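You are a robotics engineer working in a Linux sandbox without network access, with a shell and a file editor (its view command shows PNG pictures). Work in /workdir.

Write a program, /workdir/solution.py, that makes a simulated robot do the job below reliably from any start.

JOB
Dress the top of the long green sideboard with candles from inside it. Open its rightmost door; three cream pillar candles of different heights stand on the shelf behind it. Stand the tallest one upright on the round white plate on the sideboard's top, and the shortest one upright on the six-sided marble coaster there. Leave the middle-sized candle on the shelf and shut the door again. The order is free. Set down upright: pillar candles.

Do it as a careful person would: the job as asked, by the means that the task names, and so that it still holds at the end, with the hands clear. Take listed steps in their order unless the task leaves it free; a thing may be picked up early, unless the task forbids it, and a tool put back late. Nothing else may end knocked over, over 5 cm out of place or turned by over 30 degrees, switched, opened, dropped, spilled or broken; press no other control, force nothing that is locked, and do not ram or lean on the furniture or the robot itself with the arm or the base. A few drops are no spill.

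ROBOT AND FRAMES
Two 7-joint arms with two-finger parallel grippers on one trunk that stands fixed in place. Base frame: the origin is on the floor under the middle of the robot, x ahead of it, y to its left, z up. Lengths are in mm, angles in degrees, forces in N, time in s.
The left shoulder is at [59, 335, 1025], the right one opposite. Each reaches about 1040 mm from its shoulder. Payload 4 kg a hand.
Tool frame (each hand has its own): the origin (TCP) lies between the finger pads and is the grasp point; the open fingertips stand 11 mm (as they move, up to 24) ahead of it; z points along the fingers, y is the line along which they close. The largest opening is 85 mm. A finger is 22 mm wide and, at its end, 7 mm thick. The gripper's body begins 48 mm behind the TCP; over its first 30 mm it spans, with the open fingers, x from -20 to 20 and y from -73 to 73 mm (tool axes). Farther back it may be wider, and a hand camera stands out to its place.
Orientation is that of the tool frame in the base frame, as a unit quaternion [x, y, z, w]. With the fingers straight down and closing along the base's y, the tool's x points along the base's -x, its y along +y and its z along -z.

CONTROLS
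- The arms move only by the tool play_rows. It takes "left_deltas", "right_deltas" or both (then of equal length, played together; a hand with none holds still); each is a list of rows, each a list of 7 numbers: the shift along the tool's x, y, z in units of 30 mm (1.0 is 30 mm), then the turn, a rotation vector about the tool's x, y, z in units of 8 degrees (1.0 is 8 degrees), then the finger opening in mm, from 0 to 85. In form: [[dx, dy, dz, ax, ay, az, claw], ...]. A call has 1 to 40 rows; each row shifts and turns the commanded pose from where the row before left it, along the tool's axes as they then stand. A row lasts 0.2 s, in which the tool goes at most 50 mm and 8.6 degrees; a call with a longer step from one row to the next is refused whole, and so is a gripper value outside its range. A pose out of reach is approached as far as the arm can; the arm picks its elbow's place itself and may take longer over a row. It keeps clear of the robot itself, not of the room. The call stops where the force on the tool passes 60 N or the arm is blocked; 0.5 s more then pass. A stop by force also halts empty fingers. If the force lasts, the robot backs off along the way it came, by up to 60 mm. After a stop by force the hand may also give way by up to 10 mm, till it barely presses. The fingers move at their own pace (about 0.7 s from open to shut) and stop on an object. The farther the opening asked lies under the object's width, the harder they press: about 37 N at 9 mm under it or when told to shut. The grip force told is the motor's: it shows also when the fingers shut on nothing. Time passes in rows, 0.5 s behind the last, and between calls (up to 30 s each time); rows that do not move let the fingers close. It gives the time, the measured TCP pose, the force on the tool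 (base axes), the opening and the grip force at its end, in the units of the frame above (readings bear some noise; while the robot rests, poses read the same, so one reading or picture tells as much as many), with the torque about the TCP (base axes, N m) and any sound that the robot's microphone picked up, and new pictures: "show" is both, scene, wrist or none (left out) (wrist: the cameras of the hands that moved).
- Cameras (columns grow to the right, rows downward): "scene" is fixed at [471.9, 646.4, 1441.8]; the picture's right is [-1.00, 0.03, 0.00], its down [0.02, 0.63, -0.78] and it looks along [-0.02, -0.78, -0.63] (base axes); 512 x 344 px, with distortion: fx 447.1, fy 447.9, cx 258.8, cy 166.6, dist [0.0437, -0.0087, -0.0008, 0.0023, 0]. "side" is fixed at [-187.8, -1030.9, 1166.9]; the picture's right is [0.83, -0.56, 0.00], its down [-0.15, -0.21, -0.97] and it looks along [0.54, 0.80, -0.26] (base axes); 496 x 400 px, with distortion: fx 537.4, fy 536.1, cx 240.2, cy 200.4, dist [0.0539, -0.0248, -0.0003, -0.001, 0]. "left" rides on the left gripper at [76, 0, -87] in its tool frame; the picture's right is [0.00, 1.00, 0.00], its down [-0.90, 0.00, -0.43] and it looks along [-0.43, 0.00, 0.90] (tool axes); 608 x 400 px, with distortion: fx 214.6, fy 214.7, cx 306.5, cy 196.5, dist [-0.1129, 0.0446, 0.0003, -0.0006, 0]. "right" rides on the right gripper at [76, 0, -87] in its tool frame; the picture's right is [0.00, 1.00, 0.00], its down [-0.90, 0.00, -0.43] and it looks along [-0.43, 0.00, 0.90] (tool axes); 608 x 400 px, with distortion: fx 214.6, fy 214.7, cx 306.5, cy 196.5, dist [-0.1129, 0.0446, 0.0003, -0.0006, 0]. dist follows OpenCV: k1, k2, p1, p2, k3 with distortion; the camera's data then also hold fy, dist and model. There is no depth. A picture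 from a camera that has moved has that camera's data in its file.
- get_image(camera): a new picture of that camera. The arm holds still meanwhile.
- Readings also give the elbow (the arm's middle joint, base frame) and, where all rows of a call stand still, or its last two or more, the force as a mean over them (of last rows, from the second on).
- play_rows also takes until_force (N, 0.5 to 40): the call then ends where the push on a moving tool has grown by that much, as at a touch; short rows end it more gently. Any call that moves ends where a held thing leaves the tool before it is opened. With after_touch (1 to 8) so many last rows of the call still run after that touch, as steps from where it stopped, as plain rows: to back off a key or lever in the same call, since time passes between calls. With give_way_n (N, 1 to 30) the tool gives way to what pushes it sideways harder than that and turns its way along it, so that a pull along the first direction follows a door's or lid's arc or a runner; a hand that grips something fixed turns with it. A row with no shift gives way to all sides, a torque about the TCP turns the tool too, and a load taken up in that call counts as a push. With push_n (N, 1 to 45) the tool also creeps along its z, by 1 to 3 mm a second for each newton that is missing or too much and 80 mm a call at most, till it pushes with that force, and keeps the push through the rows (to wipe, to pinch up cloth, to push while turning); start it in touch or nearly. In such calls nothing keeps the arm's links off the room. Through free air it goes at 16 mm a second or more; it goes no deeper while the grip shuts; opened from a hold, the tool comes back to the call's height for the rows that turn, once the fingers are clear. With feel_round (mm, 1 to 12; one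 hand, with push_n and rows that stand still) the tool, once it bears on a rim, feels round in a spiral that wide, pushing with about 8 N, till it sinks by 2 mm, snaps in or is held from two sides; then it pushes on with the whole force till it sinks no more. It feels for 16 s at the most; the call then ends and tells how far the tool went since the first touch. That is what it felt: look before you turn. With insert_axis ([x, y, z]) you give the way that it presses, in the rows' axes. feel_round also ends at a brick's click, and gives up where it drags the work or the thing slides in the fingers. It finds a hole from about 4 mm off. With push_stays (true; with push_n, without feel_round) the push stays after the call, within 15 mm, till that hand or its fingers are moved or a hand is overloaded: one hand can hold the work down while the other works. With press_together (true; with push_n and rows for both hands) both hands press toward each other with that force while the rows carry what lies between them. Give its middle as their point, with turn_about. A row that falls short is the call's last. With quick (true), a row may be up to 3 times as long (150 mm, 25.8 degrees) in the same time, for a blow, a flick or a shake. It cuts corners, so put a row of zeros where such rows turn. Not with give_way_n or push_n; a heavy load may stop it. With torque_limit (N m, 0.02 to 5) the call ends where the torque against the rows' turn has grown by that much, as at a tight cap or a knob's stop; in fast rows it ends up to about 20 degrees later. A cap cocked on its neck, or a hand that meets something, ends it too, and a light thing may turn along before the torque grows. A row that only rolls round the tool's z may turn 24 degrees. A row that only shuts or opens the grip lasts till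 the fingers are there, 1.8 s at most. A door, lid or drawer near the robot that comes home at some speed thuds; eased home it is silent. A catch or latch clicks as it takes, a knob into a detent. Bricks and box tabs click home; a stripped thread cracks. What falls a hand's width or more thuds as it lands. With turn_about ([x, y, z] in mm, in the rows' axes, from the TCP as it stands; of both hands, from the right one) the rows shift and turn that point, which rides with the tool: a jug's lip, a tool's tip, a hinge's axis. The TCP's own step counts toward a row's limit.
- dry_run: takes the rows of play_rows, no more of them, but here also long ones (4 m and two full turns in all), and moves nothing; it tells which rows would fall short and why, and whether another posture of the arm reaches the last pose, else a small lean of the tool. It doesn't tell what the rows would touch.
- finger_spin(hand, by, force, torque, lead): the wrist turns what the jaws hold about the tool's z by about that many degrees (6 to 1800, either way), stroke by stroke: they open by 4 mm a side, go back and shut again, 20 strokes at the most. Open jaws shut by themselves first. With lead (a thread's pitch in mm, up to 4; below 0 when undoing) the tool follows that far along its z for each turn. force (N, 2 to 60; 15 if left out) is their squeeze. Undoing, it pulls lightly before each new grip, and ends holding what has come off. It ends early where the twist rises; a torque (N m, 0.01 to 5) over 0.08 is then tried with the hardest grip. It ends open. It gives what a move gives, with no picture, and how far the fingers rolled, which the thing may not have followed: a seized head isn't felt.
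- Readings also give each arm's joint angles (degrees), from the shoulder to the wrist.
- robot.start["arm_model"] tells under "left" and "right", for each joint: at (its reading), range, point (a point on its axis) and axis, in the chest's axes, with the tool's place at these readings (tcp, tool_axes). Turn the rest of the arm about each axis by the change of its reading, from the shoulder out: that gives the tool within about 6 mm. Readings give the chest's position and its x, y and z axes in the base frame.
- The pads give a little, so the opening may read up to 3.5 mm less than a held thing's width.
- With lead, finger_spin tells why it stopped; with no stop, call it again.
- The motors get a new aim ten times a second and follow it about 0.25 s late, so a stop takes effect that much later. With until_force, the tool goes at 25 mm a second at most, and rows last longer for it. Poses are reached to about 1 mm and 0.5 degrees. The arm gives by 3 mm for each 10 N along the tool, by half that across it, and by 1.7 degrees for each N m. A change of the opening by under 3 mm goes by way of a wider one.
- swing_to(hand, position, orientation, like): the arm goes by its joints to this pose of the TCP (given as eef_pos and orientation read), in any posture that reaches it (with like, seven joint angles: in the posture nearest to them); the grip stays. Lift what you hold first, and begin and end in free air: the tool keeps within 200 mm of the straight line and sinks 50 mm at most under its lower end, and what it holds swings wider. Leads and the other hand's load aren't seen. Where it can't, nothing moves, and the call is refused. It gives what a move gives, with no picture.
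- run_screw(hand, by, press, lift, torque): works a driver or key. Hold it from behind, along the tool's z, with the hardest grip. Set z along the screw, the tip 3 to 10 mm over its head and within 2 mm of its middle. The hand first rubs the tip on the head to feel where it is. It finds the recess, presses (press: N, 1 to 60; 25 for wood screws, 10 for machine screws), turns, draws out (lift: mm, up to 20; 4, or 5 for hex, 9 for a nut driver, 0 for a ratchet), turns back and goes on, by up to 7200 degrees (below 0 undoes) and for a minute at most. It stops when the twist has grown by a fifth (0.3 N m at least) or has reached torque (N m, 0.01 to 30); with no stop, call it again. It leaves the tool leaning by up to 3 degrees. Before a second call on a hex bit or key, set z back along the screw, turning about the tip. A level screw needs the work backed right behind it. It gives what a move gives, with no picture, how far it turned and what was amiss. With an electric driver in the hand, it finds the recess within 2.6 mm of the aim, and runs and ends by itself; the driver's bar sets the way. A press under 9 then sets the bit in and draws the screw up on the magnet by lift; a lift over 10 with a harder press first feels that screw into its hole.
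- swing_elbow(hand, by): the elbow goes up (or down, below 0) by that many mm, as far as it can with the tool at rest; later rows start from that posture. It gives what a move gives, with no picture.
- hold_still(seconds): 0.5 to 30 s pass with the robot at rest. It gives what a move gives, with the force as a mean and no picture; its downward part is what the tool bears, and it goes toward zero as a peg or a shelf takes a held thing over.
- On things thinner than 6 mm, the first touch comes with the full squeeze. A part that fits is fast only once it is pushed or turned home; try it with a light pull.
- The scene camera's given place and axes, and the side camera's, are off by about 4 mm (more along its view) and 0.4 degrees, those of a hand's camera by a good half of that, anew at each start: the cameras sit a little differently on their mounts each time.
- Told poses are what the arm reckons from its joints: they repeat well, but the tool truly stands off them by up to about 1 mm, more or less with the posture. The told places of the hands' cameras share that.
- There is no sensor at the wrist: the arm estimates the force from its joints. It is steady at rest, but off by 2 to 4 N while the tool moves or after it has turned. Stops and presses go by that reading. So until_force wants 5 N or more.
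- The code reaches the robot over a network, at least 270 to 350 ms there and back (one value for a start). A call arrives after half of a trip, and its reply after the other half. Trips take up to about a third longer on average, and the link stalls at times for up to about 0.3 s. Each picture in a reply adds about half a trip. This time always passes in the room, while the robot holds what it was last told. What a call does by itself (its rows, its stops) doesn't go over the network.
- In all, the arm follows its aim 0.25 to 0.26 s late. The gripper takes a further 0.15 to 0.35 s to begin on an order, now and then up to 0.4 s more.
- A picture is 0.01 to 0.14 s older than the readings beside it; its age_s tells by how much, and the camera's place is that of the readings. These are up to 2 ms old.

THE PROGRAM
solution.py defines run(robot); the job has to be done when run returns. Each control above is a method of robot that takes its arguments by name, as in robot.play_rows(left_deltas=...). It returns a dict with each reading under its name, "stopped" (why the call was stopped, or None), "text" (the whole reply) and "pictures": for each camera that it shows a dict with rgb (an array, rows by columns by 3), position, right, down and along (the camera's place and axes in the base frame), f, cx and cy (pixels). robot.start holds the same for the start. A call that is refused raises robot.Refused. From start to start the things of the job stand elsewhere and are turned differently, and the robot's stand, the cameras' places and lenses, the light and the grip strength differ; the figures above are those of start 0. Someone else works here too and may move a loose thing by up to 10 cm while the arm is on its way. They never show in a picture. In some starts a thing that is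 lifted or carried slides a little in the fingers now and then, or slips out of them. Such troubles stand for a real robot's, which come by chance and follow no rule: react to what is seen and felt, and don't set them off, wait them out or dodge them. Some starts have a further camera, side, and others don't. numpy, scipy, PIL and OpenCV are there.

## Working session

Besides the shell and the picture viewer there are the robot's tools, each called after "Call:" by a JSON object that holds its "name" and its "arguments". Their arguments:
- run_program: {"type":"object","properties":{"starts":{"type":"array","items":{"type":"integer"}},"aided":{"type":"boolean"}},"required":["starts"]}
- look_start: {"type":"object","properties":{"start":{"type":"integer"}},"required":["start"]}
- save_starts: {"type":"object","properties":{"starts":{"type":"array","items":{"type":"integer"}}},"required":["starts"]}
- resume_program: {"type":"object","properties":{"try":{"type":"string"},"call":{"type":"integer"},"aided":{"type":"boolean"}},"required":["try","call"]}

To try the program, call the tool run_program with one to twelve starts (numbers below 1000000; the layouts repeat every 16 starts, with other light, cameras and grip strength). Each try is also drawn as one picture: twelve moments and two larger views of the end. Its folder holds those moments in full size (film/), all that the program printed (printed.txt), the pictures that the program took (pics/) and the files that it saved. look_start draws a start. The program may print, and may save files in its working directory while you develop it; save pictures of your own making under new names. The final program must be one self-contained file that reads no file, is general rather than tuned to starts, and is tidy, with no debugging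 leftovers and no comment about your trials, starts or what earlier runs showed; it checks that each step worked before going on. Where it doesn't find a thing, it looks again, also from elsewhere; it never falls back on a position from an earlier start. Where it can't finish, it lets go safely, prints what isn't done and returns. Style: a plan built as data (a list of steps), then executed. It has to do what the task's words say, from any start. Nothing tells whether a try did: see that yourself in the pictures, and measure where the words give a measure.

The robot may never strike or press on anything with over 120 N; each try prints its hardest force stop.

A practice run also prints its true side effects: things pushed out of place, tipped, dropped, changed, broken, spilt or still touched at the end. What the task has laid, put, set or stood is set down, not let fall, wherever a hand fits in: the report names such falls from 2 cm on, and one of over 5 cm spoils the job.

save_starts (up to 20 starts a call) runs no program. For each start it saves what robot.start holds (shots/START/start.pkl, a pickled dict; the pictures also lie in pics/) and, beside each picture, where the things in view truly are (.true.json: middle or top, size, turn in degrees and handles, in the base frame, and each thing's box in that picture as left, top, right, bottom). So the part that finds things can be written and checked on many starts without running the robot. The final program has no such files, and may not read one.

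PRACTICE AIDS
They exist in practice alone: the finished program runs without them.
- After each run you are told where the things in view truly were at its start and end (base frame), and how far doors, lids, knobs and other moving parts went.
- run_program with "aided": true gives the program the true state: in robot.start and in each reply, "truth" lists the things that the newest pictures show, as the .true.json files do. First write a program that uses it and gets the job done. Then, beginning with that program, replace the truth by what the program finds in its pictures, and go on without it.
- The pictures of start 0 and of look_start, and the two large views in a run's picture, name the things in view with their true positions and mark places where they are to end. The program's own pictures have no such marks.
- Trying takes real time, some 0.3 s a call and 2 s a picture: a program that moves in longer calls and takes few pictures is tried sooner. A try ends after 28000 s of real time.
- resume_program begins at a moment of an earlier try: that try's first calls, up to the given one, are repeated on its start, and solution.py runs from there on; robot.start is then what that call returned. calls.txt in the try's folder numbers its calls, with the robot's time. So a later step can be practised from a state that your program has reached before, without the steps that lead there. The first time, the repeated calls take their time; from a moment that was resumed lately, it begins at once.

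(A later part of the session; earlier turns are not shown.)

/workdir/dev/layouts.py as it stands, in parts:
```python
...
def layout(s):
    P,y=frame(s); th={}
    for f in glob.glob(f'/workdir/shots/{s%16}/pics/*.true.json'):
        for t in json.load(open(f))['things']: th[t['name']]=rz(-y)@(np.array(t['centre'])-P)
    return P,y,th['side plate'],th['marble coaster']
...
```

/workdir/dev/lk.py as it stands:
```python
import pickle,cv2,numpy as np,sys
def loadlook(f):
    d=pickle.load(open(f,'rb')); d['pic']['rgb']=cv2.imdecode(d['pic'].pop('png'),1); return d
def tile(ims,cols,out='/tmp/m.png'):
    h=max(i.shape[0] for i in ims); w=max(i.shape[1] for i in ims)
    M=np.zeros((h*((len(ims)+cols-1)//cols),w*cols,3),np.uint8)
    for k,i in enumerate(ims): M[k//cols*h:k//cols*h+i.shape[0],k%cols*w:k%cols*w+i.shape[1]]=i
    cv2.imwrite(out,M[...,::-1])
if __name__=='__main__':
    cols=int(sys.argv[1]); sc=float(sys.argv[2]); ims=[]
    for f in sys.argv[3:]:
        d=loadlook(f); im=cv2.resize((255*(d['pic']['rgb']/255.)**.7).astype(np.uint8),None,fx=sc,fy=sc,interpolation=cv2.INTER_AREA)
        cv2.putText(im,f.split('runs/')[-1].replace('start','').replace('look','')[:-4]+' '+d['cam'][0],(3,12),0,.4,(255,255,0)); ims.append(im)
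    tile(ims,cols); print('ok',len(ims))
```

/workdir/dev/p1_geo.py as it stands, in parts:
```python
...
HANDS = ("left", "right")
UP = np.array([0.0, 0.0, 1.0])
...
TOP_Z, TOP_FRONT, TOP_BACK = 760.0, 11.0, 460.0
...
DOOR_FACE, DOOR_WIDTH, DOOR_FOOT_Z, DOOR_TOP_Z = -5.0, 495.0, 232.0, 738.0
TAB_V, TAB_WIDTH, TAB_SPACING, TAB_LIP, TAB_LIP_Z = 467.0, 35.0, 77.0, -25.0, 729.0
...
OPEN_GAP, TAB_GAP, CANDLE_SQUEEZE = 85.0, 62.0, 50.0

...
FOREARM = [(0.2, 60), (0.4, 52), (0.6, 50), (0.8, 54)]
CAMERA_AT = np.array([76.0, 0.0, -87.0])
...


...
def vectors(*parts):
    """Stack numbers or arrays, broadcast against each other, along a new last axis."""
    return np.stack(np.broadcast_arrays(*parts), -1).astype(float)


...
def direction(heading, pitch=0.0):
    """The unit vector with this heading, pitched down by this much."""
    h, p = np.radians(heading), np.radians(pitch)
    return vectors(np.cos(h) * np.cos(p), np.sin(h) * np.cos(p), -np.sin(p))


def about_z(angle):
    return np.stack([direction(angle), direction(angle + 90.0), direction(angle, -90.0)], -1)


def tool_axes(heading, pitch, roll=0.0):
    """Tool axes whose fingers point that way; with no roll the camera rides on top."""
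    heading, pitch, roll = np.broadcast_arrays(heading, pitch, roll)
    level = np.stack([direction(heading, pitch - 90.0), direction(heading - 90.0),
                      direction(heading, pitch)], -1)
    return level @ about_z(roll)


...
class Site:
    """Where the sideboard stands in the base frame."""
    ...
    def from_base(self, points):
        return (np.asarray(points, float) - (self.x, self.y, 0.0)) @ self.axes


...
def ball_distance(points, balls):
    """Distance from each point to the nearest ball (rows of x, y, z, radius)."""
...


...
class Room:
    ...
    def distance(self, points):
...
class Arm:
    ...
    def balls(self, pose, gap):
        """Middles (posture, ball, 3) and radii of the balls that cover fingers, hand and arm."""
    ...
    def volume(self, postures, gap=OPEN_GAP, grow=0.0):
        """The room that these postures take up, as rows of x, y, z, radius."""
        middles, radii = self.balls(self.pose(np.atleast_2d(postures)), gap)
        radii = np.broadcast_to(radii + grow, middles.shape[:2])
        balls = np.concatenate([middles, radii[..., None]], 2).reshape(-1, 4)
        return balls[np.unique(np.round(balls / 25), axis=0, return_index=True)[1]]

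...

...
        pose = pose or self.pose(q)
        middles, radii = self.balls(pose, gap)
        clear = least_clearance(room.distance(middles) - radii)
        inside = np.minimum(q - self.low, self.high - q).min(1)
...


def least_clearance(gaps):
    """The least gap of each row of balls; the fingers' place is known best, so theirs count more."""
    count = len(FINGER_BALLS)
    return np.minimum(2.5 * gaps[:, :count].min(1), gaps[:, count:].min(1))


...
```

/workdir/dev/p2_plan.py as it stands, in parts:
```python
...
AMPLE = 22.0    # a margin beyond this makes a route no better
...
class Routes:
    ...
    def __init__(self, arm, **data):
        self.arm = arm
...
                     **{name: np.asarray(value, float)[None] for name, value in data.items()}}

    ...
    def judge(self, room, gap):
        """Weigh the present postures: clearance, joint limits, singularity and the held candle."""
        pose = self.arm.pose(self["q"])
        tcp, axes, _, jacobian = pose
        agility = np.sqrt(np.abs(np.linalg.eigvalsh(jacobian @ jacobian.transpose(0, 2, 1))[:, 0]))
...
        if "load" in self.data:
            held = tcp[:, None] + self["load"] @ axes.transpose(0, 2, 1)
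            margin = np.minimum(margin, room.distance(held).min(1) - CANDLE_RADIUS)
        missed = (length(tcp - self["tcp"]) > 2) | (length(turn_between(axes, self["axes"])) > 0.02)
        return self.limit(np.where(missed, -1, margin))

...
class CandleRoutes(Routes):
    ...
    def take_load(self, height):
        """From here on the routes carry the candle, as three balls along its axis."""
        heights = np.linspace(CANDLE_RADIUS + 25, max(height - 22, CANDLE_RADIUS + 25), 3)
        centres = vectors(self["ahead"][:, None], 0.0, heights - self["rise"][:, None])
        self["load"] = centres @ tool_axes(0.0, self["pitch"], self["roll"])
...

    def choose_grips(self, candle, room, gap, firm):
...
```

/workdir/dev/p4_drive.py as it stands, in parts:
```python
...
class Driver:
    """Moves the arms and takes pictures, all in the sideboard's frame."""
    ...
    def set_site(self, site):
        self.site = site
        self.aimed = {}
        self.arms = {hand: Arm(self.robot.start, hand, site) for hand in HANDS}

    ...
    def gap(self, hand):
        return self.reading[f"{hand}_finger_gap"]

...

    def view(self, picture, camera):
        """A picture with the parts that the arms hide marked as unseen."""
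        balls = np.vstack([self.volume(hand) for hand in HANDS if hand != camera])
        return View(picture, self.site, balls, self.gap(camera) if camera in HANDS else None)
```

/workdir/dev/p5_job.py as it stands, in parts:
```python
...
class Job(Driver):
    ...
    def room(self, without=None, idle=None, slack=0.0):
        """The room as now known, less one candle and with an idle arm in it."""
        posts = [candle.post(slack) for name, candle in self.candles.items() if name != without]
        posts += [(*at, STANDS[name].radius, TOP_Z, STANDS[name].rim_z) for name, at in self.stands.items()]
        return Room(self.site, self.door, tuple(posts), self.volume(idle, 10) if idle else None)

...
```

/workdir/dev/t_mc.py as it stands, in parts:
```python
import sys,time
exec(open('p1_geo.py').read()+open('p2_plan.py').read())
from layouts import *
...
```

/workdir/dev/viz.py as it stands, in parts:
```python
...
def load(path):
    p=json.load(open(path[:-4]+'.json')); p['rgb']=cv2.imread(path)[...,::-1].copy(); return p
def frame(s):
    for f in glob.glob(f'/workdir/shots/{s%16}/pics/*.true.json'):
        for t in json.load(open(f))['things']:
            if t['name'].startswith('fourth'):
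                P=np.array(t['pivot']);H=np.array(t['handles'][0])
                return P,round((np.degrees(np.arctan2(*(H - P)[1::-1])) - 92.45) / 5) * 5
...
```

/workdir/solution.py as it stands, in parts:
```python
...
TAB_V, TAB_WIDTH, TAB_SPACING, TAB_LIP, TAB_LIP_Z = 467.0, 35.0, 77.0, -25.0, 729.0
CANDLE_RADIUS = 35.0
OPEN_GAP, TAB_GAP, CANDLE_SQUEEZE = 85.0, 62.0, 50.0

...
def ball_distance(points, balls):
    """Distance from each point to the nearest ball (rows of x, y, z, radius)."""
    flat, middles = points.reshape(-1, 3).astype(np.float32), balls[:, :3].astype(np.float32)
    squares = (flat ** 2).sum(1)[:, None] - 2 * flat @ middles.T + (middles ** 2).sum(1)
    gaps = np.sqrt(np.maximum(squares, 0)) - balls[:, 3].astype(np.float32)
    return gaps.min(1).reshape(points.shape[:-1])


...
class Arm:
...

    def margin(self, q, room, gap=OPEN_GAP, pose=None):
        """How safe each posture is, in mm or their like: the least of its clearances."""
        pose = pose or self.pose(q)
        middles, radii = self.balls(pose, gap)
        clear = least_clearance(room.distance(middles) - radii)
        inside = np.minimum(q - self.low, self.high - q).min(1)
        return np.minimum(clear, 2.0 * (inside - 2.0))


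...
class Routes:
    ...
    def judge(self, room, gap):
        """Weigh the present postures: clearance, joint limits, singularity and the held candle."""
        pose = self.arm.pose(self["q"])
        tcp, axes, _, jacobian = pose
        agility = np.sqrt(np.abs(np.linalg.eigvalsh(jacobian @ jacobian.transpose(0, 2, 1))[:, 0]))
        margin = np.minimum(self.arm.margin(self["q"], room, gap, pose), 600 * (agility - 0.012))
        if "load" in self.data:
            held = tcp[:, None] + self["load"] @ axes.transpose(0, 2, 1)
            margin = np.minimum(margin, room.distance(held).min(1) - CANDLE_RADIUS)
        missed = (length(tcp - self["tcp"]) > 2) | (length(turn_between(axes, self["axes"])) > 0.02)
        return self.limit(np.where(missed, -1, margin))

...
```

```bash
cd /workdir/dev && python3 - <<'E'
import re
p=open('p1_geo.py').read()
p=p.replace('''CAMERA_AT = np.array([76.0, 0.0, -87.0])
''','''CAMERA_AT = np.array([76.0, 0.0, -87.0])
LINK_LOADS = np.array([5.05, 3.09, 1.13])   # kg that act at the ends of upper arm, forearm and hand
SHOULDER_TORQUE = 34.2                      # N m; with more than this to bear, the shoulder cannot lift
''')
p=p.replace('''    flat, middles = points.reshape(-1, 3).astype(np.float32), balls[:, :3].astype(np.float32)
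    squares = (flat ** 2).sum(1)[:, None] - 2 * flat @ middles.T + (middles ** 2).sum(1)
    gaps = np.sqrt(np.maximum(squares, 0)) - balls[:, 3].astype(np.float32)
    return gaps.min(1).reshape(points.shape[:-1])
''','''    flat, balls = points.reshape(-1, 3).astype(np.float32), balls.astype(np.float32)
    nearest = []
    for part in np.array_split(flat, len(flat) * len(balls) // 200_000 + 1):
        squares = (part ** 2).sum(1)[:, None] - 2 * part @ balls[:, :3].T + (balls[:, :3] ** 2).sum(1)
        nearest.append((np.sqrt(np.maximum(squares, 0)) - balls[:, 3]).min(1))
    return np.concatenate(nearest).reshape(points.shape[:-1])
''')
p=p.replace('''    def margin(self, q, room, gap=OPEN_GAP, pose=None):
        """How safe each posture is, in mm or their like: the least of its clearances."""
        pose = pose or self.pose(q)
        middles, radii = self.balls(pose, gap)
        clear = least_clearance(room.distance(middles) - radii)
        inside = np.minimum(q - self.low, self.high - q).min(1)
        return np.minimum(clear, 2.0 * (inside - 2.0))
''','''    def strain(self, pose, mass):
        """The torque (N m) with which the shoulder bears the arm and a mass (kg) in its hand."""
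        tcp, _, joints, jacobian = pose
        links = np.diff(np.concatenate([joints[:, 1::2], tcp[:, None]], 1), axis=1) / 1000
        lever = ((LINK_LOADS + np.reshape(mass, (-1, 1)))[..., None] * links).sum(1)
        return 9.81 * np.abs((np.cross(lever, UP) * jacobian[:, 3:, 1]).sum(1))

    def margin(self, q, room, gap=OPEN_GAP, pose=None, mass=0.0):
        """How safe each posture is, in mm or their like: the least of its clearances and reserves."""
        pose = pose or self.pose(q)
        middles, radii = self.balls(pose, gap)
        clear = least_clearance(room.distance(middles) - radii)
        inside = np.minimum(q - self.low, self.high - q).min(1)
        return np.minimum.reduce([clear, 2.0 * (inside - 2.0), 15 * (SHOULDER_TORQUE - self.strain(pose, mass))])
''')
p=p.replace("CANDLE_RADIUS = 35.0\n","CANDLE_RADIUS, CANDLE_MASS = 35.0, 0.0035   # the mass in kg for each mm of height\n")
open('p1_geo.py','w').write(p)
p=open('p2_plan.py').read()
p=p.replace('''        self.data = {"margin": np.array([AMPLE]), "cost": np.zeros(1),
''','''        self.data = {"margin": np.array([AMPLE]), "cost": np.zeros(1), "mass": np.zeros(1),
''')
p=p.replace('''self.arm.margin(self["q"], room, gap, pose), 600''','''self.arm.margin(self["q"], room, gap, pose, self["mass"]), 600''')
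p=p.replace('''        self["load"] = centres @ tool_axes(0.0, self["pitch"], self["roll"])
''','''        self["load"] = centres @ tool_axes(0.0, self["pitch"], self["roll"])
        self["mass"] = np.full(len(self), CANDLE_MASS * height)
''')
open('p2_plan.py','w').write(p)
E
cat t_mc.py base.py layouts.py; grep -n "rest\|600 \*" p2_plan.py
```

```text
import sys,time
exec(open('p1_geo.py').read()+open('p2_plan.py').read())
from layouts import *
np.set_printoptions(precision=0,suppress=True,linewidth=200)
DOORS={0:69,45:80,-45:73}
def solve(arms,site,ang,c,others,spot,stands,rng):
    for slack,gap in((0,85),(7,79)):
        room=Room(site,ang,tuple(o.post(slack) for o in others)+stands)
        r=best_first([fetch_routes(arms[h],arms[h].home,room,c,spot,gap,rng) for h in HANDS])
        if r and (r[0]['margin']>4 or slack): return slack,r[0]
    return None,None
def show(x):
    return f"sl{x[0]} {x[1]['hand'][0]} "+' '.join(f"{k[:3]}={x[1][k]:.0f}" for k in('margin','heading','pitch','roll','under','ahead','reach','bearing','last')) if x[1] else 'NONE'
if __name__=='__main__':
  which,n=sys.argv[1],int(sys.argv[2])
  for s in map(int,sys.argv[3:]):
    st=pickle.load(open(f'../shots/{s}/start.pkl','rb')); P,y,pl,co=layout(s); site=Site(P[0],P[1],y)
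    arms={h:Arm(st,h,site) for h in HANDS}; rng=np.random.default_rng(s); prng=np.random.default_rng(100+s)
    tall=Candle(*C[s][0],475,140);short=Candle(*C[s][1],475,75);mid=Candle(187,280,475,100)
    stands=((*pl[:2],100,760,779),(*co[:2],50,760,768))
    for k in range(max(n,1)):
      for w in which:
        c,o,spot=(tall,[short,mid],np.r_[pl[:2],766]) if w=='t' else (short,[mid,Candle(*pl[:2],766,140)],np.r_[co[:2],768])
        while n:
            p=c.foot+prng.uniform(60,100)*direction(prng.uniform(0,360))
            if p[0]>120 and p[1]>55 and all(length(p-x.foot)>80 for x in o): c=replace(c,u=p[0],v=p[1]); break
        t=time.time(); x=solve(arms,site,DOORS[y],c,o,spot,stands,rng)
        print(s,w,c.foot[:2],show(x),'%.0fs'%(time.time()-t),flush=True)
import numpy as np, pickle, json, time
import cv2
from scipy.spatial.transform import Rotation as Rot

UP = np.array([0., 0., 1.])
def unit(v):
    v = np.asarray(v, float); return v / np.linalg.norm(v)
def rz(deg): return Rot.from_euler('z', deg, degrees=True).as_matrix()
def aim(yaw, pitch, roll=0.):
    """tool z heading yaw, pitched down by pitch, camera on top"""
    c, s = np.cos(np.radians(pitch)), np.sin(np.radians(pitch))
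    z = np.array([c, 0, -s]); x = np.array([s, 0, c])
    return rz(yaw) @ np.column_stack([x, np.cross(z, x), z]) @ rz(roll)

class Bot:
    def __init__(s, robot):
        s.r = robot; s.last = robot.start
        s.grip = {'left': 85., 'right': 85.}
        s.n = 0
    def pose(s, h):
        return np.array(s.last[h + '_eef_pos']), Rot.from_quat(s.last[h + '_orientation']).as_matrix()
    def note(s, h, r, tag=''):
        print(tag, 't', r['t'], h, r[h+'_eef_pos'], 'F', r[h+'_wrist_force'], 'gap', r[h+'_finger_gap'], r[h+'_finger_force'], 'q', r[h+'_joint angles'], 'elb', r[h+'_elbow'], 'stop', r['stopped'])
    def rows(s, h, poses, step=45., turn=8.):
        p, R = s.pose(h); rows = []
        for q, S in poses:
            w = Rot.from_matrix(R.T @ S).as_rotvec()
            n = int(max(1, np.ceil(np.linalg.norm(q - p) / step), np.ceil(np.degrees(np.linalg.norm(w)) / turn)))
            d = (q - p) / n
            for i in range(n):
                rows.append([*(R.T @ d / 30), *(np.degrees(w) / n / 8), s.grip[h]])
                R = R @ Rot.from_rotvec(w / n).as_matrix()
            p = q
        return [[float(x) for x in r] for r in rows]
    def move(s, h, poses, step=45., turn=8., **kw):
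        rows = s.rows(h, [(np.asarray(p, float), R) for p, R in poses], step, turn)
        for i in range(0, len(rows), 40):
            s.last = s.r.play_rows(**{h + '_deltas': rows[i:i + 40]}, **kw)
            s.note(h, s.last, 'move')
            if s.last['stopped']: print(s.last['text']); break
        return s.last
    def claw(s, h, w):
        s.grip[h] = w
        s.last = s.r.play_rows(**{h + '_deltas': [[0, 0, 0, 0, 0, 0, w]]})
        s.note(h, s.last, 'claw')
    def swing(s, h, p, R, like=None):
        kw = {} if like is None else {'like': [float(x) for x in like]}
        s.last = s.r.swing_to(hand=h, position=[float(x) for x in p], orientation=[float(x) for x in Rot.from_matrix(R).as_quat()], **kw)
        s.note(h, s.last, 'swing')
    def look(s, cam, tag=''):
        r = s.r.get_image(camera=cam)
        s.n += 1
        pickle.dump(r, open(f'look_{s.n:02d}_{cam}_{tag}.pkl', 'wb'))
        return r
import json,glob,re,pickle,numpy as np
from viz import frame
from base import rz
def layout(s):
    P,y=frame(s); th={}
    for f in glob.glob(f'/workdir/shots/{s%16}/pics/*.true.json'):
        for t in json.load(open(f))['things']: th[t['name']]=rz(-y)@(np.array(t['centre'])-P)
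    return P,y,th['side plate'],th['marble coaster']
C={0:((211,135),(192,424)),1:((210,113),(211,426)),2:((217,113),(186,446)),3:((175,111),(195,427)),10:((186,113),(206,414)),
4:((156,180),(178,372)),5:((184,107),(209,375)),6:((177,133),(165,436)),7:((153,100),(190,382)),8:((175,83),(161,404)),11:((154,182),(188,465)),12:((156,81),(185,371)),
9:((213,190),(213,385)),13:((200,110),(190,420)),14:((200,110),(190,420)),15:((200,110),(190,420))}
80:        margin = np.minimum(self.arm.margin(self["q"], room, gap, pose, self["mass"]), 600 * (agility - 0.012))
155:            nearest = [tree[i] for i in costs.argmin(0)]
156:            clear = swing_margin(arm, np.array([path[-1] for path in nearest]), vias, room, gap) >= 0
157:            reached.append({i: nearest[i] + [vias[i]] for i in np.flatnonzero(clear)})
```

```bash
cd /workdir/dev && export OMP_NUM_THREADS=1 OPENBLAS_NUM_THREADS=1 && sed -i 's/fetch_routes(arms\[h\],arms\[h\].home,room,c,spot,gap,rng)/fetch_routes(arms[h],arms[h].home,room,c,spot[None],gap,rng)/' t_mc.py && (python3 t_mc.py ts 0 0 1 2 3 4 5 6 7 > /tmp/mc0.txt & python3 t_mc.py ts 0 8 9 10 11 12 13 14 15 > /tmp/mc1.txt; wait); cat /tmp/mc0.txt /tmp/mc1.txt; python3 - <<'E'
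from layouts import *
for s in range(16):
    P,y,pl,co=layout(s); print(s,P[:2].round(),y,pl[:2].round(),co[:2].round())
E
```

```text
0 t [211 135] sl0 r mar=22 hea=-15 pit=22 rol=0 und=75 ahe=0 rea=125 bea=0 las=-15 2s
0 s [192 424] sl0 l mar=22 hea=15 pit=30 rol=0 und=42 ahe=6 rea=125 bea=0 las=15 3s
1 t [210 113] sl0 r mar=14 hea=-10 pit=26 rol=0 und=75 ahe=6 rea=125 bea=0 las=-15 4s
1 s [211 426] sl0 l mar=20 hea=10 pit=30 rol=0 und=42 ahe=6 rea=125 bea=0 las=15 2s
2 t [217 113] sl0 r mar=22 hea=-10 pit=22 rol=0 und=75 ahe=0 rea=125 bea=0 las=-15 2s
2 s [186 446] sl0 l mar=22 hea=25 pit=30 rol=0 und=42 ahe=6 rea=125 bea=0 las=30 1s
3 t [175 111] sl0 r mar=22 hea=-25 pit=14 rol=0 und=60 ahe=0 rea=125 bea=0 las=-30 2s
3 s [195 427] sl0 l mar=22 hea=10 pit=30 rol=0 und=42 ahe=6 rea=125 bea=0 las=15 2s
4 t [156 180] sl0 r mar=22 hea=-15 pit=14 rol=0 und=60 ahe=0 rea=125 bea=0 las=-15 4s
4 s [178 372] sl0 r mar=19 hea=-10 pit=26 rol=0 und=42 ahe=6 rea=125 bea=0 las=15 4s
5 t [184 107] sl0 r mar=22 hea=-15 pit=14 rol=0 und=60 ahe=0 rea=125 bea=0 las=-15 4s
5 s [209 375] sl0 l mar=20 hea=-15 pit=22 rol=0 und=30 ahe=6 rea=60 bea=0 las=15 3s
6 t [177 133] sl0 l mar=22 hea=-30 pit=14 rol=0 und=60 ahe=0 rea=125 bea=0 las=-30 4s
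6 s [165 436] sl0 l mar=14 hea=10 pit=22 rol=0 und=42 ahe=0 rea=125 bea=0 las=-15 3s
7 t [153 100] sl0 l mar=22 hea=-45 pit=14 rol=0 und=60 ahe=0 rea=125 bea=0 las=-45 3s
7 s [190 382] sl0 l mar=22 hea=-5 pit=30 rol=0 und=42 ahe=6 rea=125 bea=0 las=0 2s
8 t [175  83] sl0 l mar=22 hea=-40 pit=14 rol=0 und=60 ahe=0 rea=125 bea=0 las=-45 4s
8 s [161 404] sl0 l mar=22 hea=20 pit=26 rol=0 und=42 ahe=6 rea=125 bea=0 las=15 4s
9 t [213 190] sl7 r mar=9 hea=10 pit=22 rol=0 und=60 ahe=6 rea=60 bea=0 las=-15 2s
9 s [213 385] sl7 r mar=5 hea=5 pit=30 rol=0 und=30 ahe=6 rea=125 bea=0 las=0 1s
10 t [186 113] sl0 r mar=22 hea=-20 pit=14 rol=0 und=60 ahe=0 rea=125 bea=0 las=-15 2s
10 s [206 414] sl0 l mar=22 hea=5 pit=30 rol=0 und=42 ahe=6 rea=125 bea=0 las=0 1s
11 t [154 182] sl0 l mar=22 hea=-20 pit=18 rol=0 und=75 ahe=6 rea=125 bea=0 las=-45 3s
11 s [188 465] sl0 l mar=22 hea=20 pit=30 rol=0 und=42 ahe=6 rea=125 bea=0 las=15 4s
12 t [156  81] sl0 r mar=22 hea=-30 pit=14 rol=0 und=60 ahe=0 rea=125 bea=0 las=-30 4s
12 s [185 371] sl0 l mar=14 hea=-10 pit=26 rol=0 und=42 ahe=6 rea=125 bea=0 las=-15 4s
13 t [200 110] sl0 r mar=22 hea=-20 pit=22 rol=0 und=75 ahe=0 rea=125 bea=0 las=-15 2s
13 s [190 420] sl0 l mar=22 hea=5 pit=30 rol=0 und=42 ahe=6 rea=125 bea=0 las=0 2s
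14 t [200 110] sl0 l mar=22 hea=-15 pit=14 rol=0 und=60 ahe=0 rea=125 bea=0 las=-15 4s
14 s [190 420] sl0 l mar=22 hea=15 pit=30 rol=0 und=42 ahe=6 rea=125 bea=0 las=15 3s
15 t [200 110] sl0 r mar=17 hea=-15 pit=26 rol=0 und=75 ahe=6 rea=125 bea=0 las=-15 4s
15 s [190 420] sl0 l mar=22 hea=10 pit=30 rol=0 und=42 ahe=6 rea=125 bea=0 las=0 2s
0 [ 663. -300.] 0 [ 92. 146.] [104. 328.]
1 [ 663. -200.] 0 [186.  76.] [142. 433.]
2 [ 663. -250.] 0 [107. 100.] [209. 471.]
3 [ 663. -300.] 0 [107. 100.] [116. 280.]
4 [751. -97.] 45 [107.  99.] [ 80. 334.]
5 [751. -97.] 45 [107.  99.] [ 65. 303.]
6 [822. -96.] 45 [ 87. 193.] [272. 424.]
7 [822. -97.] 45 [122.  92.] [219. 441.]
8 [822. -96.] 45 [91. 84.] [117. 305.]
9 [ 469. -468.] -45 [148.  75.] [103. 326.]
10 [ 663. -300.] 0 [ 96. 106.] [223. 414.]
11 [822. -97.] 45 [191.  78.] [ 81. 288.]
12 [751. -97.] 45 [136.  91.] [ 54. 348.]
13 [ 663. -300.] 0 [ 81. 131.] [233. 443.]
14 [751. -26.] 45 [107.  99.] [113. 441.]
15 [ 663. -200.] 0 [107. 100.] [229. 441.]
```

```bash
cd /workdir/dev && python3 - <<'E'
import pickle,cv2,numpy as np
from lk import tile
ims=[]
for s in (0,1,4,6,9,14):
    st=pickle.load(open(f'../shots/{s}/start.pkl','rb'))
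    for c in ('left','right','scene','side'):
        p=st['pictures'].get(c)
        im=cv2.resize(p['rgb'],(400,264),interpolation=cv2.INTER_AREA) if p else np.zeros((264,400,3),np.uint8)
        cv2.putText(im,f'{s} {c}',(3,12),0,.4,(255,255,0)); ims.append(im)
tile(ims,4); print({k:v for k,v in p.items() if k!='rgb'} if p else None); print({k:v for k,v in st['pictures']['left'].items() if k!='rgb'})
E
```

```text
{'position': array([ 853. , -731.7, 1036.2]), 'right': array([0.9116, 0.411 , 0.    ]), 'down': array([ 0.0894, -0.1983, -0.9761]), 'along': array([-0.4012,  0.8898, -0.2175]), 'f': 397.4, 'cx': 240.2, 'cy': 200.4, 'fy': 396.4, 'dist': array([ 0.0539, -0.0248, -0.0003, -0.001 ,  0.    ]), 'model': 'radial', 'age_s': 0.093}
{'position': array([ 349.6,  338.4, 1196.5]), 'right': array([-0.0017,  1.    ,  0.0012]), 'down': array([0.9015, 0.0011, 0.4329]), 'along': array([ 0.4329,  0.0019, -0.9015]), 'f': 214.6, 'cx': 306.5, 'cy': 196.5, 'fy': 214.7, 'dist': array([-0.1129,  0.0446,  0.0003, -0.0006,  0.    ]), 'model': 'radial', 'age_s': 0.068}
```

View /tmp/m.png

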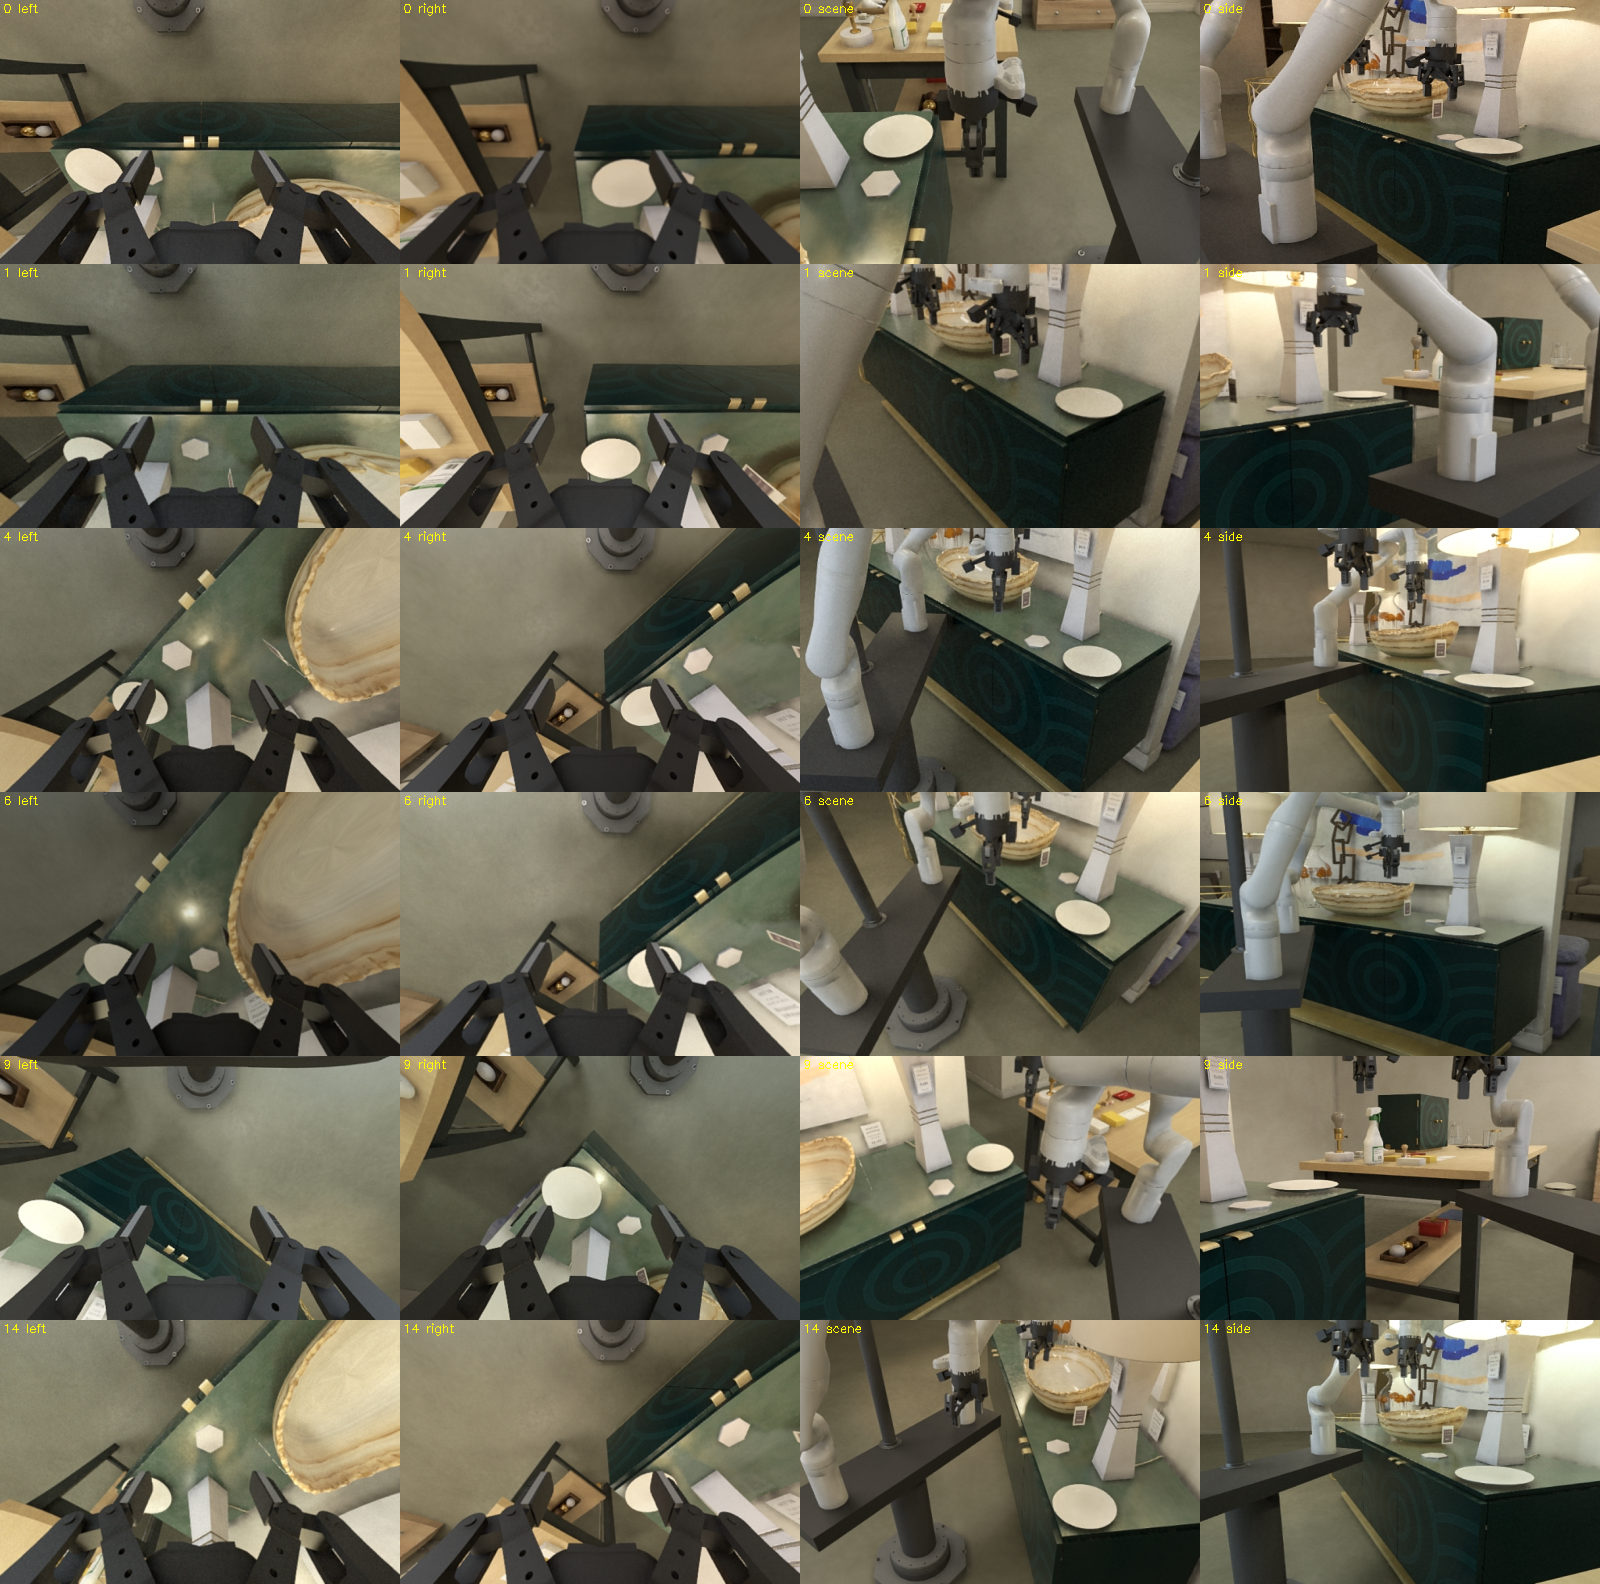

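```bash
cd /workdir && python3 dev/lk.py 5 0.52 runs/009_start0/look*.pkl; grep " look " runs/009_start0/log.txt | cut -d' ' -f3-5 | tr '\n' ';'
```

```text
ok 33
1 left search<find_sideboard;2 left search<find_stands;3 left search<see_door<lead_door;4 left search<see_door<lead_door;5 left search<find_candles;6 right close_in<fetch;7 right close_in<fetch;8 right close_in<fetch;9 right close_in<fetch;10 right close_in<fetch;11 right close_in<fetch;12 right check_grip<lift<fetch;13 right check_grip<hover<fetch;14 left search<see_stand<hover;15 right check_grip<hover<fetch;16 left search<see_stand<hover;17 right search<is_placed<fetch;18 right search<see_stand<is_placed;19 left close_in<fetch;20 left close_in<fetch;21 left close_in<fetch;22 left close_in<fetch;23 left close_in<fetch;24 left close_in<fetch;25 left check_grip<lift<fetch;26 left check_grip<hover<fetch;27 right search<see_stand<hover;28 left check_grip<hover<fetch;29 right search<see_stand<hover;30 left search<is_placed<fetch;31 left search<see_stand<is_placed;32 left search<see_door<lead_door;33 left search<see_door<lead_door;
```

View /tmp/m.png

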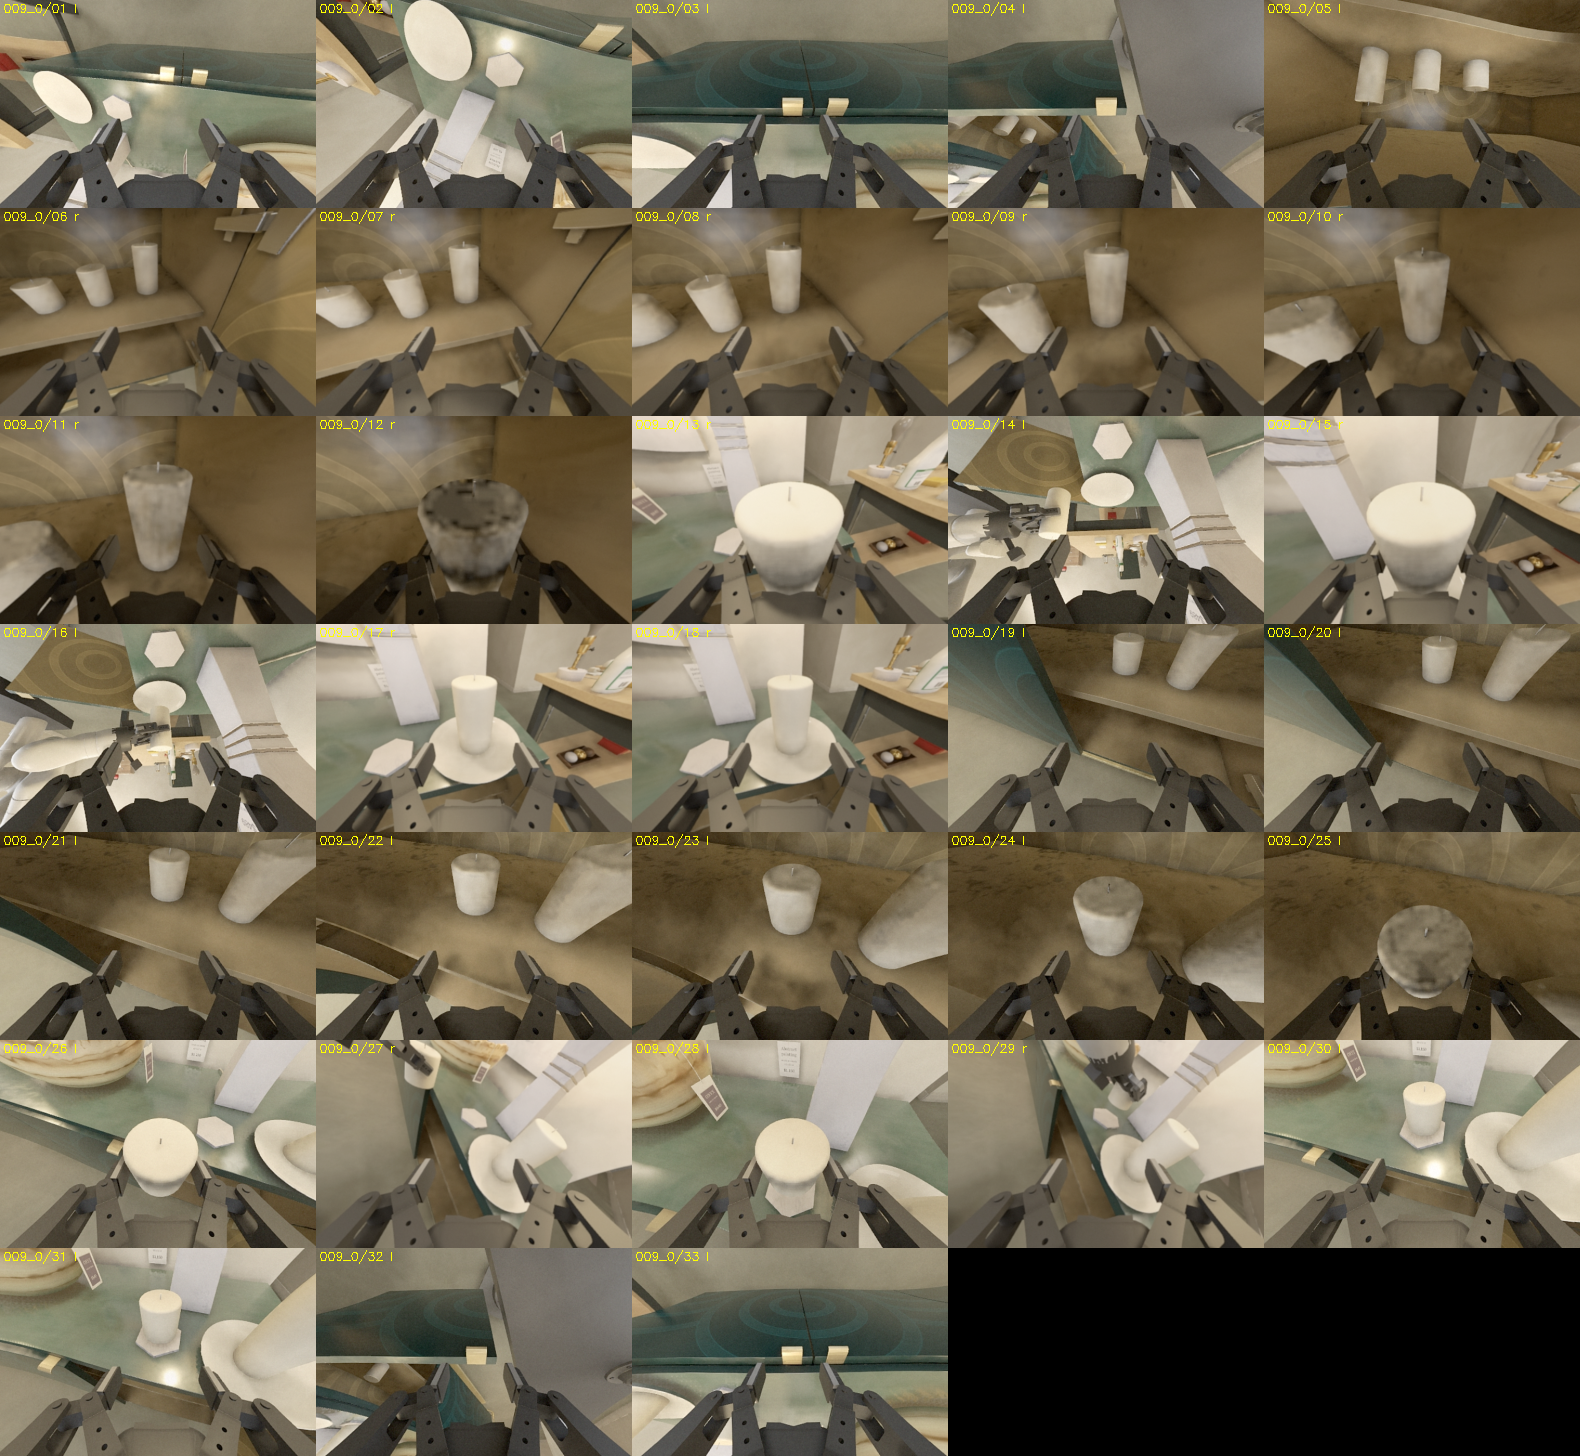

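```bash
cd /workdir/dev && cat > p3_vision.py <<'E'

# ---------------------------------------------------------------- seeing

# Weights on the logarithms of red, green and blue under which a thing outshines what lies round it.
BRASS, WHITE, CREAM, TEAL = (1.3, 0.0, -0.5), (1.0, -0.6, 0.4), (-0.6, 0.0, 1.4), (-1.0, 1.0, 0.0)


class View:
    """A picture with its camera placed in the sideboard's frame. Pixels are complex: column + row * 1j."""

    def __init__(self, picture, site):
        self.site = site
        self.eye = site.from_base(picture["position"])
        self.axes = site.axes.T @ np.column_stack([picture[name] for name in ("right", "down", "along")])
        self.lens = np.array([[picture["f"], 0, picture["cx"]], [0, picture.get("fy", picture["f"]), picture["cy"]],
                              [0, 0, 1]])
        self.dist = np.array(picture.get("dist", np.zeros(5)), float)
        self.colours = np.log(cv2.GaussianBlur(picture["rgb"].astype(np.float32), (0, 0), 1.0) + 10)
        self.clear = np.pad(np.ones(np.subtract(self.colours.shape[:2], 4), np.uint8), 2)

    def project(self, points):
        x, y, z = np.moveaxis((points - self.eye) @ self.axes, -1, 0)
        flat = (x + 1j * y) / np.maximum(z, 1.0)
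        square = np.minimum(flat.real ** 2 + flat.imag ** 2, 3.5)
        k1, k2, p1, p2, k3 = self.dist
        skew = p2 + 1j * p1
        bent = flat * (1 + square * (k1 + square * (k2 + square * k3)) + 2 * (flat * np.conj(skew)).real) + square * skew
        return self.lens[0, 0] * bent.real + self.lens[0, 2] + 1j * (self.lens[1, 1] * bent.imag + self.lens[1, 2])

    def hide(self, points):
        """Mark what the convex body with these corners covers as unseen."""
        if ((points - self.eye) @ self.axes[:, 2]).min() > 5:
            pixels = self.project(points)
            cv2.fillConvexPoly(self.clear, cv2.convexHull(vectors(pixels.real, pixels.imag).astype(np.int32)), 0)

    def hide_candle(self, candle):
        ring = candle.foot + (CANDLE_RADIUS + 3) * direction(np.arange(0, 360, 20))
        self.hide(np.vstack([ring, ring + (candle.height + 3) * UP]))

    def rays(self, spacing):
        """The directions and colours of a sparse grid of the pixels that are not hidden."""
        rows, columns = spacing * np.array(np.nonzero(self.clear[::spacing, ::spacing]))
        flat = cv2.undistortPoints(vectors(columns, rows)[:, None], self.lens, self.dist)[:, 0]
        return vectors(*flat.T, 1.0) @ self.axes.T, self.colours[rows, columns]


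class Edges:
    """A view's edges, each scaled against the strongest near it. Without a hue, any change of colour counts."""

    def __init__(self, view, hue=None, faint=0.012):
        self.view, self.signed = view, hue is not None
        planes = view.colours @ np.array(hue)[:, None] if self.signed else view.colours @ COLOUR_MIX
        slopes = np.gradient(planes, axis=1) + 1j * np.gradient(planes, axis=0)
        strength = np.sqrt((np.abs(slopes) ** 2).sum(2))
        field = slopes[..., 0] if self.signed else (slopes ** 2).sum(2) / (strength + 1e-6)
        self.sharp = view.clear * field / np.hypot(ndimage.maximum_filter(strength, 7), faint)
        self.soft = ndimage.gaussian_filter(self.sharp, 2.0)

    def along(self, line, field):
        """For each piece of each line: how well an edge runs along it (up to 1), and whether it is in view."""
        pixels = self.view.project(line)
        middle, run = (pixels[..., 1:] + pixels[..., :-1]) / 2, np.diff(pixels)
        run = np.conj(run) / (np.abs(run) + 1e-9)
        found = ndimage.map_coordinates(field, (middle.imag, middle.real), order=1)
        seen = ndimage.map_coordinates(self.view.clear, (middle.imag, middle.real), order=0)
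        return -(found * run).imag if self.signed else -(found * run ** 2).real, seen

    def match(self, lines, field=None):
        """How well each outline, given as lines that run with the thing on their left, lies on edges."""
        fits, seen = (np.concatenate(part, -1) for part in
                      zip(*(self.along(line, self.sharp if field is None else field) for line in lines)))
        return fits.sum(-1) / (0.8 * seen.sum(-1) + 0.2 * seen.shape[-1])

    def fit(self, outline, *spans, tries=4):
        """The parameters, searched over these evenly spaced spans, whose outline matches best; and its match."""
        return best_of(lambda p: self.match(outline(*p.T), self.soft), lambda p: self.match(outline(*p.T)), spans, tries)


COLOUR_MIX = np.array([[0.33, 1.0, -1.0], [0.33, 0.0, 2.0], [0.33, -1.0, -1.0]])


def grid(*spans):
    return np.stack(np.meshgrid(*spans, indexing="ij"), -1).reshape(-1, len(spans)).astype(float)


def best_of(rough, exact, spans, tries):
    """Score a grid roughly, climb from its highest peaks by the exact score, and give the best point and its score."""
    points, steps = grid(*spans), np.array([span[1] - span[0] for span in spans], float)
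    scores = np.concatenate([rough(part) for part in np.array_split(points, len(points) // 2000 + 1)])
    table = scores.reshape([len(span) for span in spans])
    peaks = np.flatnonzero(table == ndimage.maximum_filter(table, 3))
    best = points[peaks[np.argsort(-scores[peaks])[:tries]]]
    around = steps * grid(*[(0, -0.5, 0.5, -1, 1) if len(spans) < 4 else (0, -0.7, 0.7)] * len(spans))
    for scale in (1, 0.6, 0.6, 0.3, 0.3, 0.15, 0.08):
        near = best[:, None] + scale * around
        scores = exact(near.reshape(-1, len(spans))).reshape(len(best), -1)
        best = near[np.arange(len(best)), scores.argmax(1)]
    return best[scores.max(1).argmax()], scores.max()


def polygon(corners, pieces):
    """The line through these corners, each side cut into so many pieces."""
    shares = np.arange(pieces)[:, None] / pieces
    cuts = corners[..., :-1, None, :] + shares * np.diff(corners, axis=-2)[..., None, :]
    return np.concatenate([cuts.reshape(*corners.shape[:-2], -1, 3), corners[..., -1:, :]], -2)


def shifted(line, u, v, angle):
    """Copies of a line, each turned about the frame's upright axis and then shifted."""
    return line @ np.swapaxes(about_z(angle), -1, -2) + vectors(u, v, 0.0)[..., None, :]


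def find_site(views):
    """Roughly place the sideboard: where a box of its size best covers the dark teal of its doors."""
    sights = []
    for view in views:
        rays, colours = view.rays(14)
        teal = (colours - np.median(colours, 0)) @ TEAL
        sights.append((view.eye, rays, np.clip((teal - 0.25) / 0.15, -0.5, 1)))

    def cover(places):
        total, axes = 0.0, about_z(places[:, 2])
        for eye, rays, teal in sights:
            start, ways = (eye - vectors(*places.T[:2], 0.0))[:, None] @ axes, rays @ axes
            ends = (np.array(BODY)[:, None, None] - start) / (ways + 1e-9)
            entries, exits = ends.min(0), ends.max(0)
            entry = entries.max(2)
            total = total + ((entry > 0) & (entry < exits.min(2)) & (entries[..., 2] < entry)) @ teal
        return total / sum(np.maximum(teal, 0).sum() + 10 for _, _, teal in sights)

    spans = np.arange(250, 1150, 60), np.arange(-800, 500, 60), np.arange(-90, 91, 10)
    place, share = best_of(cover, cover, spans, 3)
    SCORE[0] = share
    return Site(*place) if share > 0.3 else None

BODY = (DOOR_FACE, -3.0, DOOR_FOOT_Z), (TOP_BACK, 2020.0, TOP_Z)
SCORE = [0]
E
cat > vt.py <<'E'
import sys,time,glob,pickle
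exec(open('/workdir/dev/p1_geo.py').read()+open('/workdir/dev/p2_plan.py').read()+open('/workdir/dev/p3_vision.py').read()+open('/workdir/dev/p4_drive.py').read())
from lk import loadlook,tile
np.set_printoptions(precision=1,suppress=True,linewidth=200)
class R:
    def __init__(s,start): s.start=start
def driver(start,site=None):
    d=Driver(R(start))
    if site: d.set_site(site)
    return d
def load(f,site=None):
    k=loadlook(f); st=dict(k['reading']); st['arm_model']=k['model']
    d=driver(st,site or Site(*k['site'])); d.loads=k['loads']
    return k,d,d.view(k['pic'],k['cam'])
def canvas(view,rgb,sc=1,mask=True):
    im=(255*(rgb/255.)**.75)
    if mask: im[view.clear==0]=im[view.clear==0]*.6+(60,0,60)
    return cv2.resize(im.astype(np.uint8),None,fx=sc,fy=sc,interpolation=cv2.INTER_CUBIC)
def draw(im,view,lines,col=(255,0,0),sc=1):
    for l in lines:
        p=(view.project(np.reshape(l,(-1,3)))+.5+.5j)*sc-.5-.5j
        cv2.polylines(im,[np.clip(vectors(p.real,p.imag)*16,-1e6,1e6).astype(np.int32)],False,col,1,cv2.LINE_AA,4)
E
python3 - <<'E'
p=open('/workdir/dev/p4_drive.py').read()
a=p.index('    def view(self, picture, camera):')
p=p[:a]+'''    def view(self, picture, camera):
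        """A picture with the parts that the arms hide marked as unseen."""
        view = View(picture, self.site)
        corners = direction(*grid(np.arange(0, 360, 45), (-70, -25, 25, 70)).T)
        for hand in HANDS:
            if hand == camera:
                tcp, axes = self.pose(hand)
                for part in gripper_parts(self.gap(hand)):
                    view.hide(tcp + part @ axes.T)
            else:
                for ball in self.volume(hand, 3):
                    view.hide(ball[:3] + ball[3] * corners)
        return view
'''
open('/workdir/dev/p4_drive.py','w').write(p)
p=open('/workdir/dev/p1_geo.py').read()
p=p.rstrip('\n')+'''


def gripper_parts(gap):
    """The corners of the convex parts of a gripper that its own camera has in view."""
    inner, tip = gap / 2 - 1, 14 + (OPEN_GAP - gap) * 0.18
    jaw = [[(13, inner, tip), (13, inner + 11, tip), (-13, inner, tip), (-13, inner, -50), (22, inner + 20, -50)],
           [(16, inner + 6, tip - 34), (22, inner + 34, -32), (22, 85, -66), (22, 20, -66), (-13, inner, tip - 40)],
           [(22, inner - 2, tip - 40), (22, inner - 18, -44), (-13, inner - 12, -34), (22, 0, -46), (45, 0, -70), (45, 85, -70)]]
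    return [np.array(part) * (1, side, 1) for part in jaw for side in (-1, 1)]
'''
open('/workdir/dev/p1_geo.py','w').write(p)
E
cat > /tmp/a.py <<'E'
exec(open('/workdir/dev/vt.py').read())
ims=[]
for f in ['009_start0/look03','009_start0/look13','009_start0/look16','009_start0/look28']:
    k,d,v=load(f'/workdir/runs/{f}.pkl'); ims.append(canvas(v,k['pic']['rgb'],1.3))
tile(ims,2); print('ok')
E
export OMP_NUM_THREADS=1 OPENBLAS_NUM_THREADS=1; PYTHONPATH=/workdir/dev python3 /tmp/a.py
```

```text
Traceback (most recent call last):
  File "/tmp/a.py", line 1, in <module>
    exec(open('/workdir/dev/vt.py').read())
    ~~~~^^^^^^^^^^^^^^^^^^^^^^^^^^^^^^^^^^^
  File "<string>", line 2, in <module>
  File "<string>", line 9, in <module>
ModuleNotFoundError: No module named 'cv2'
```

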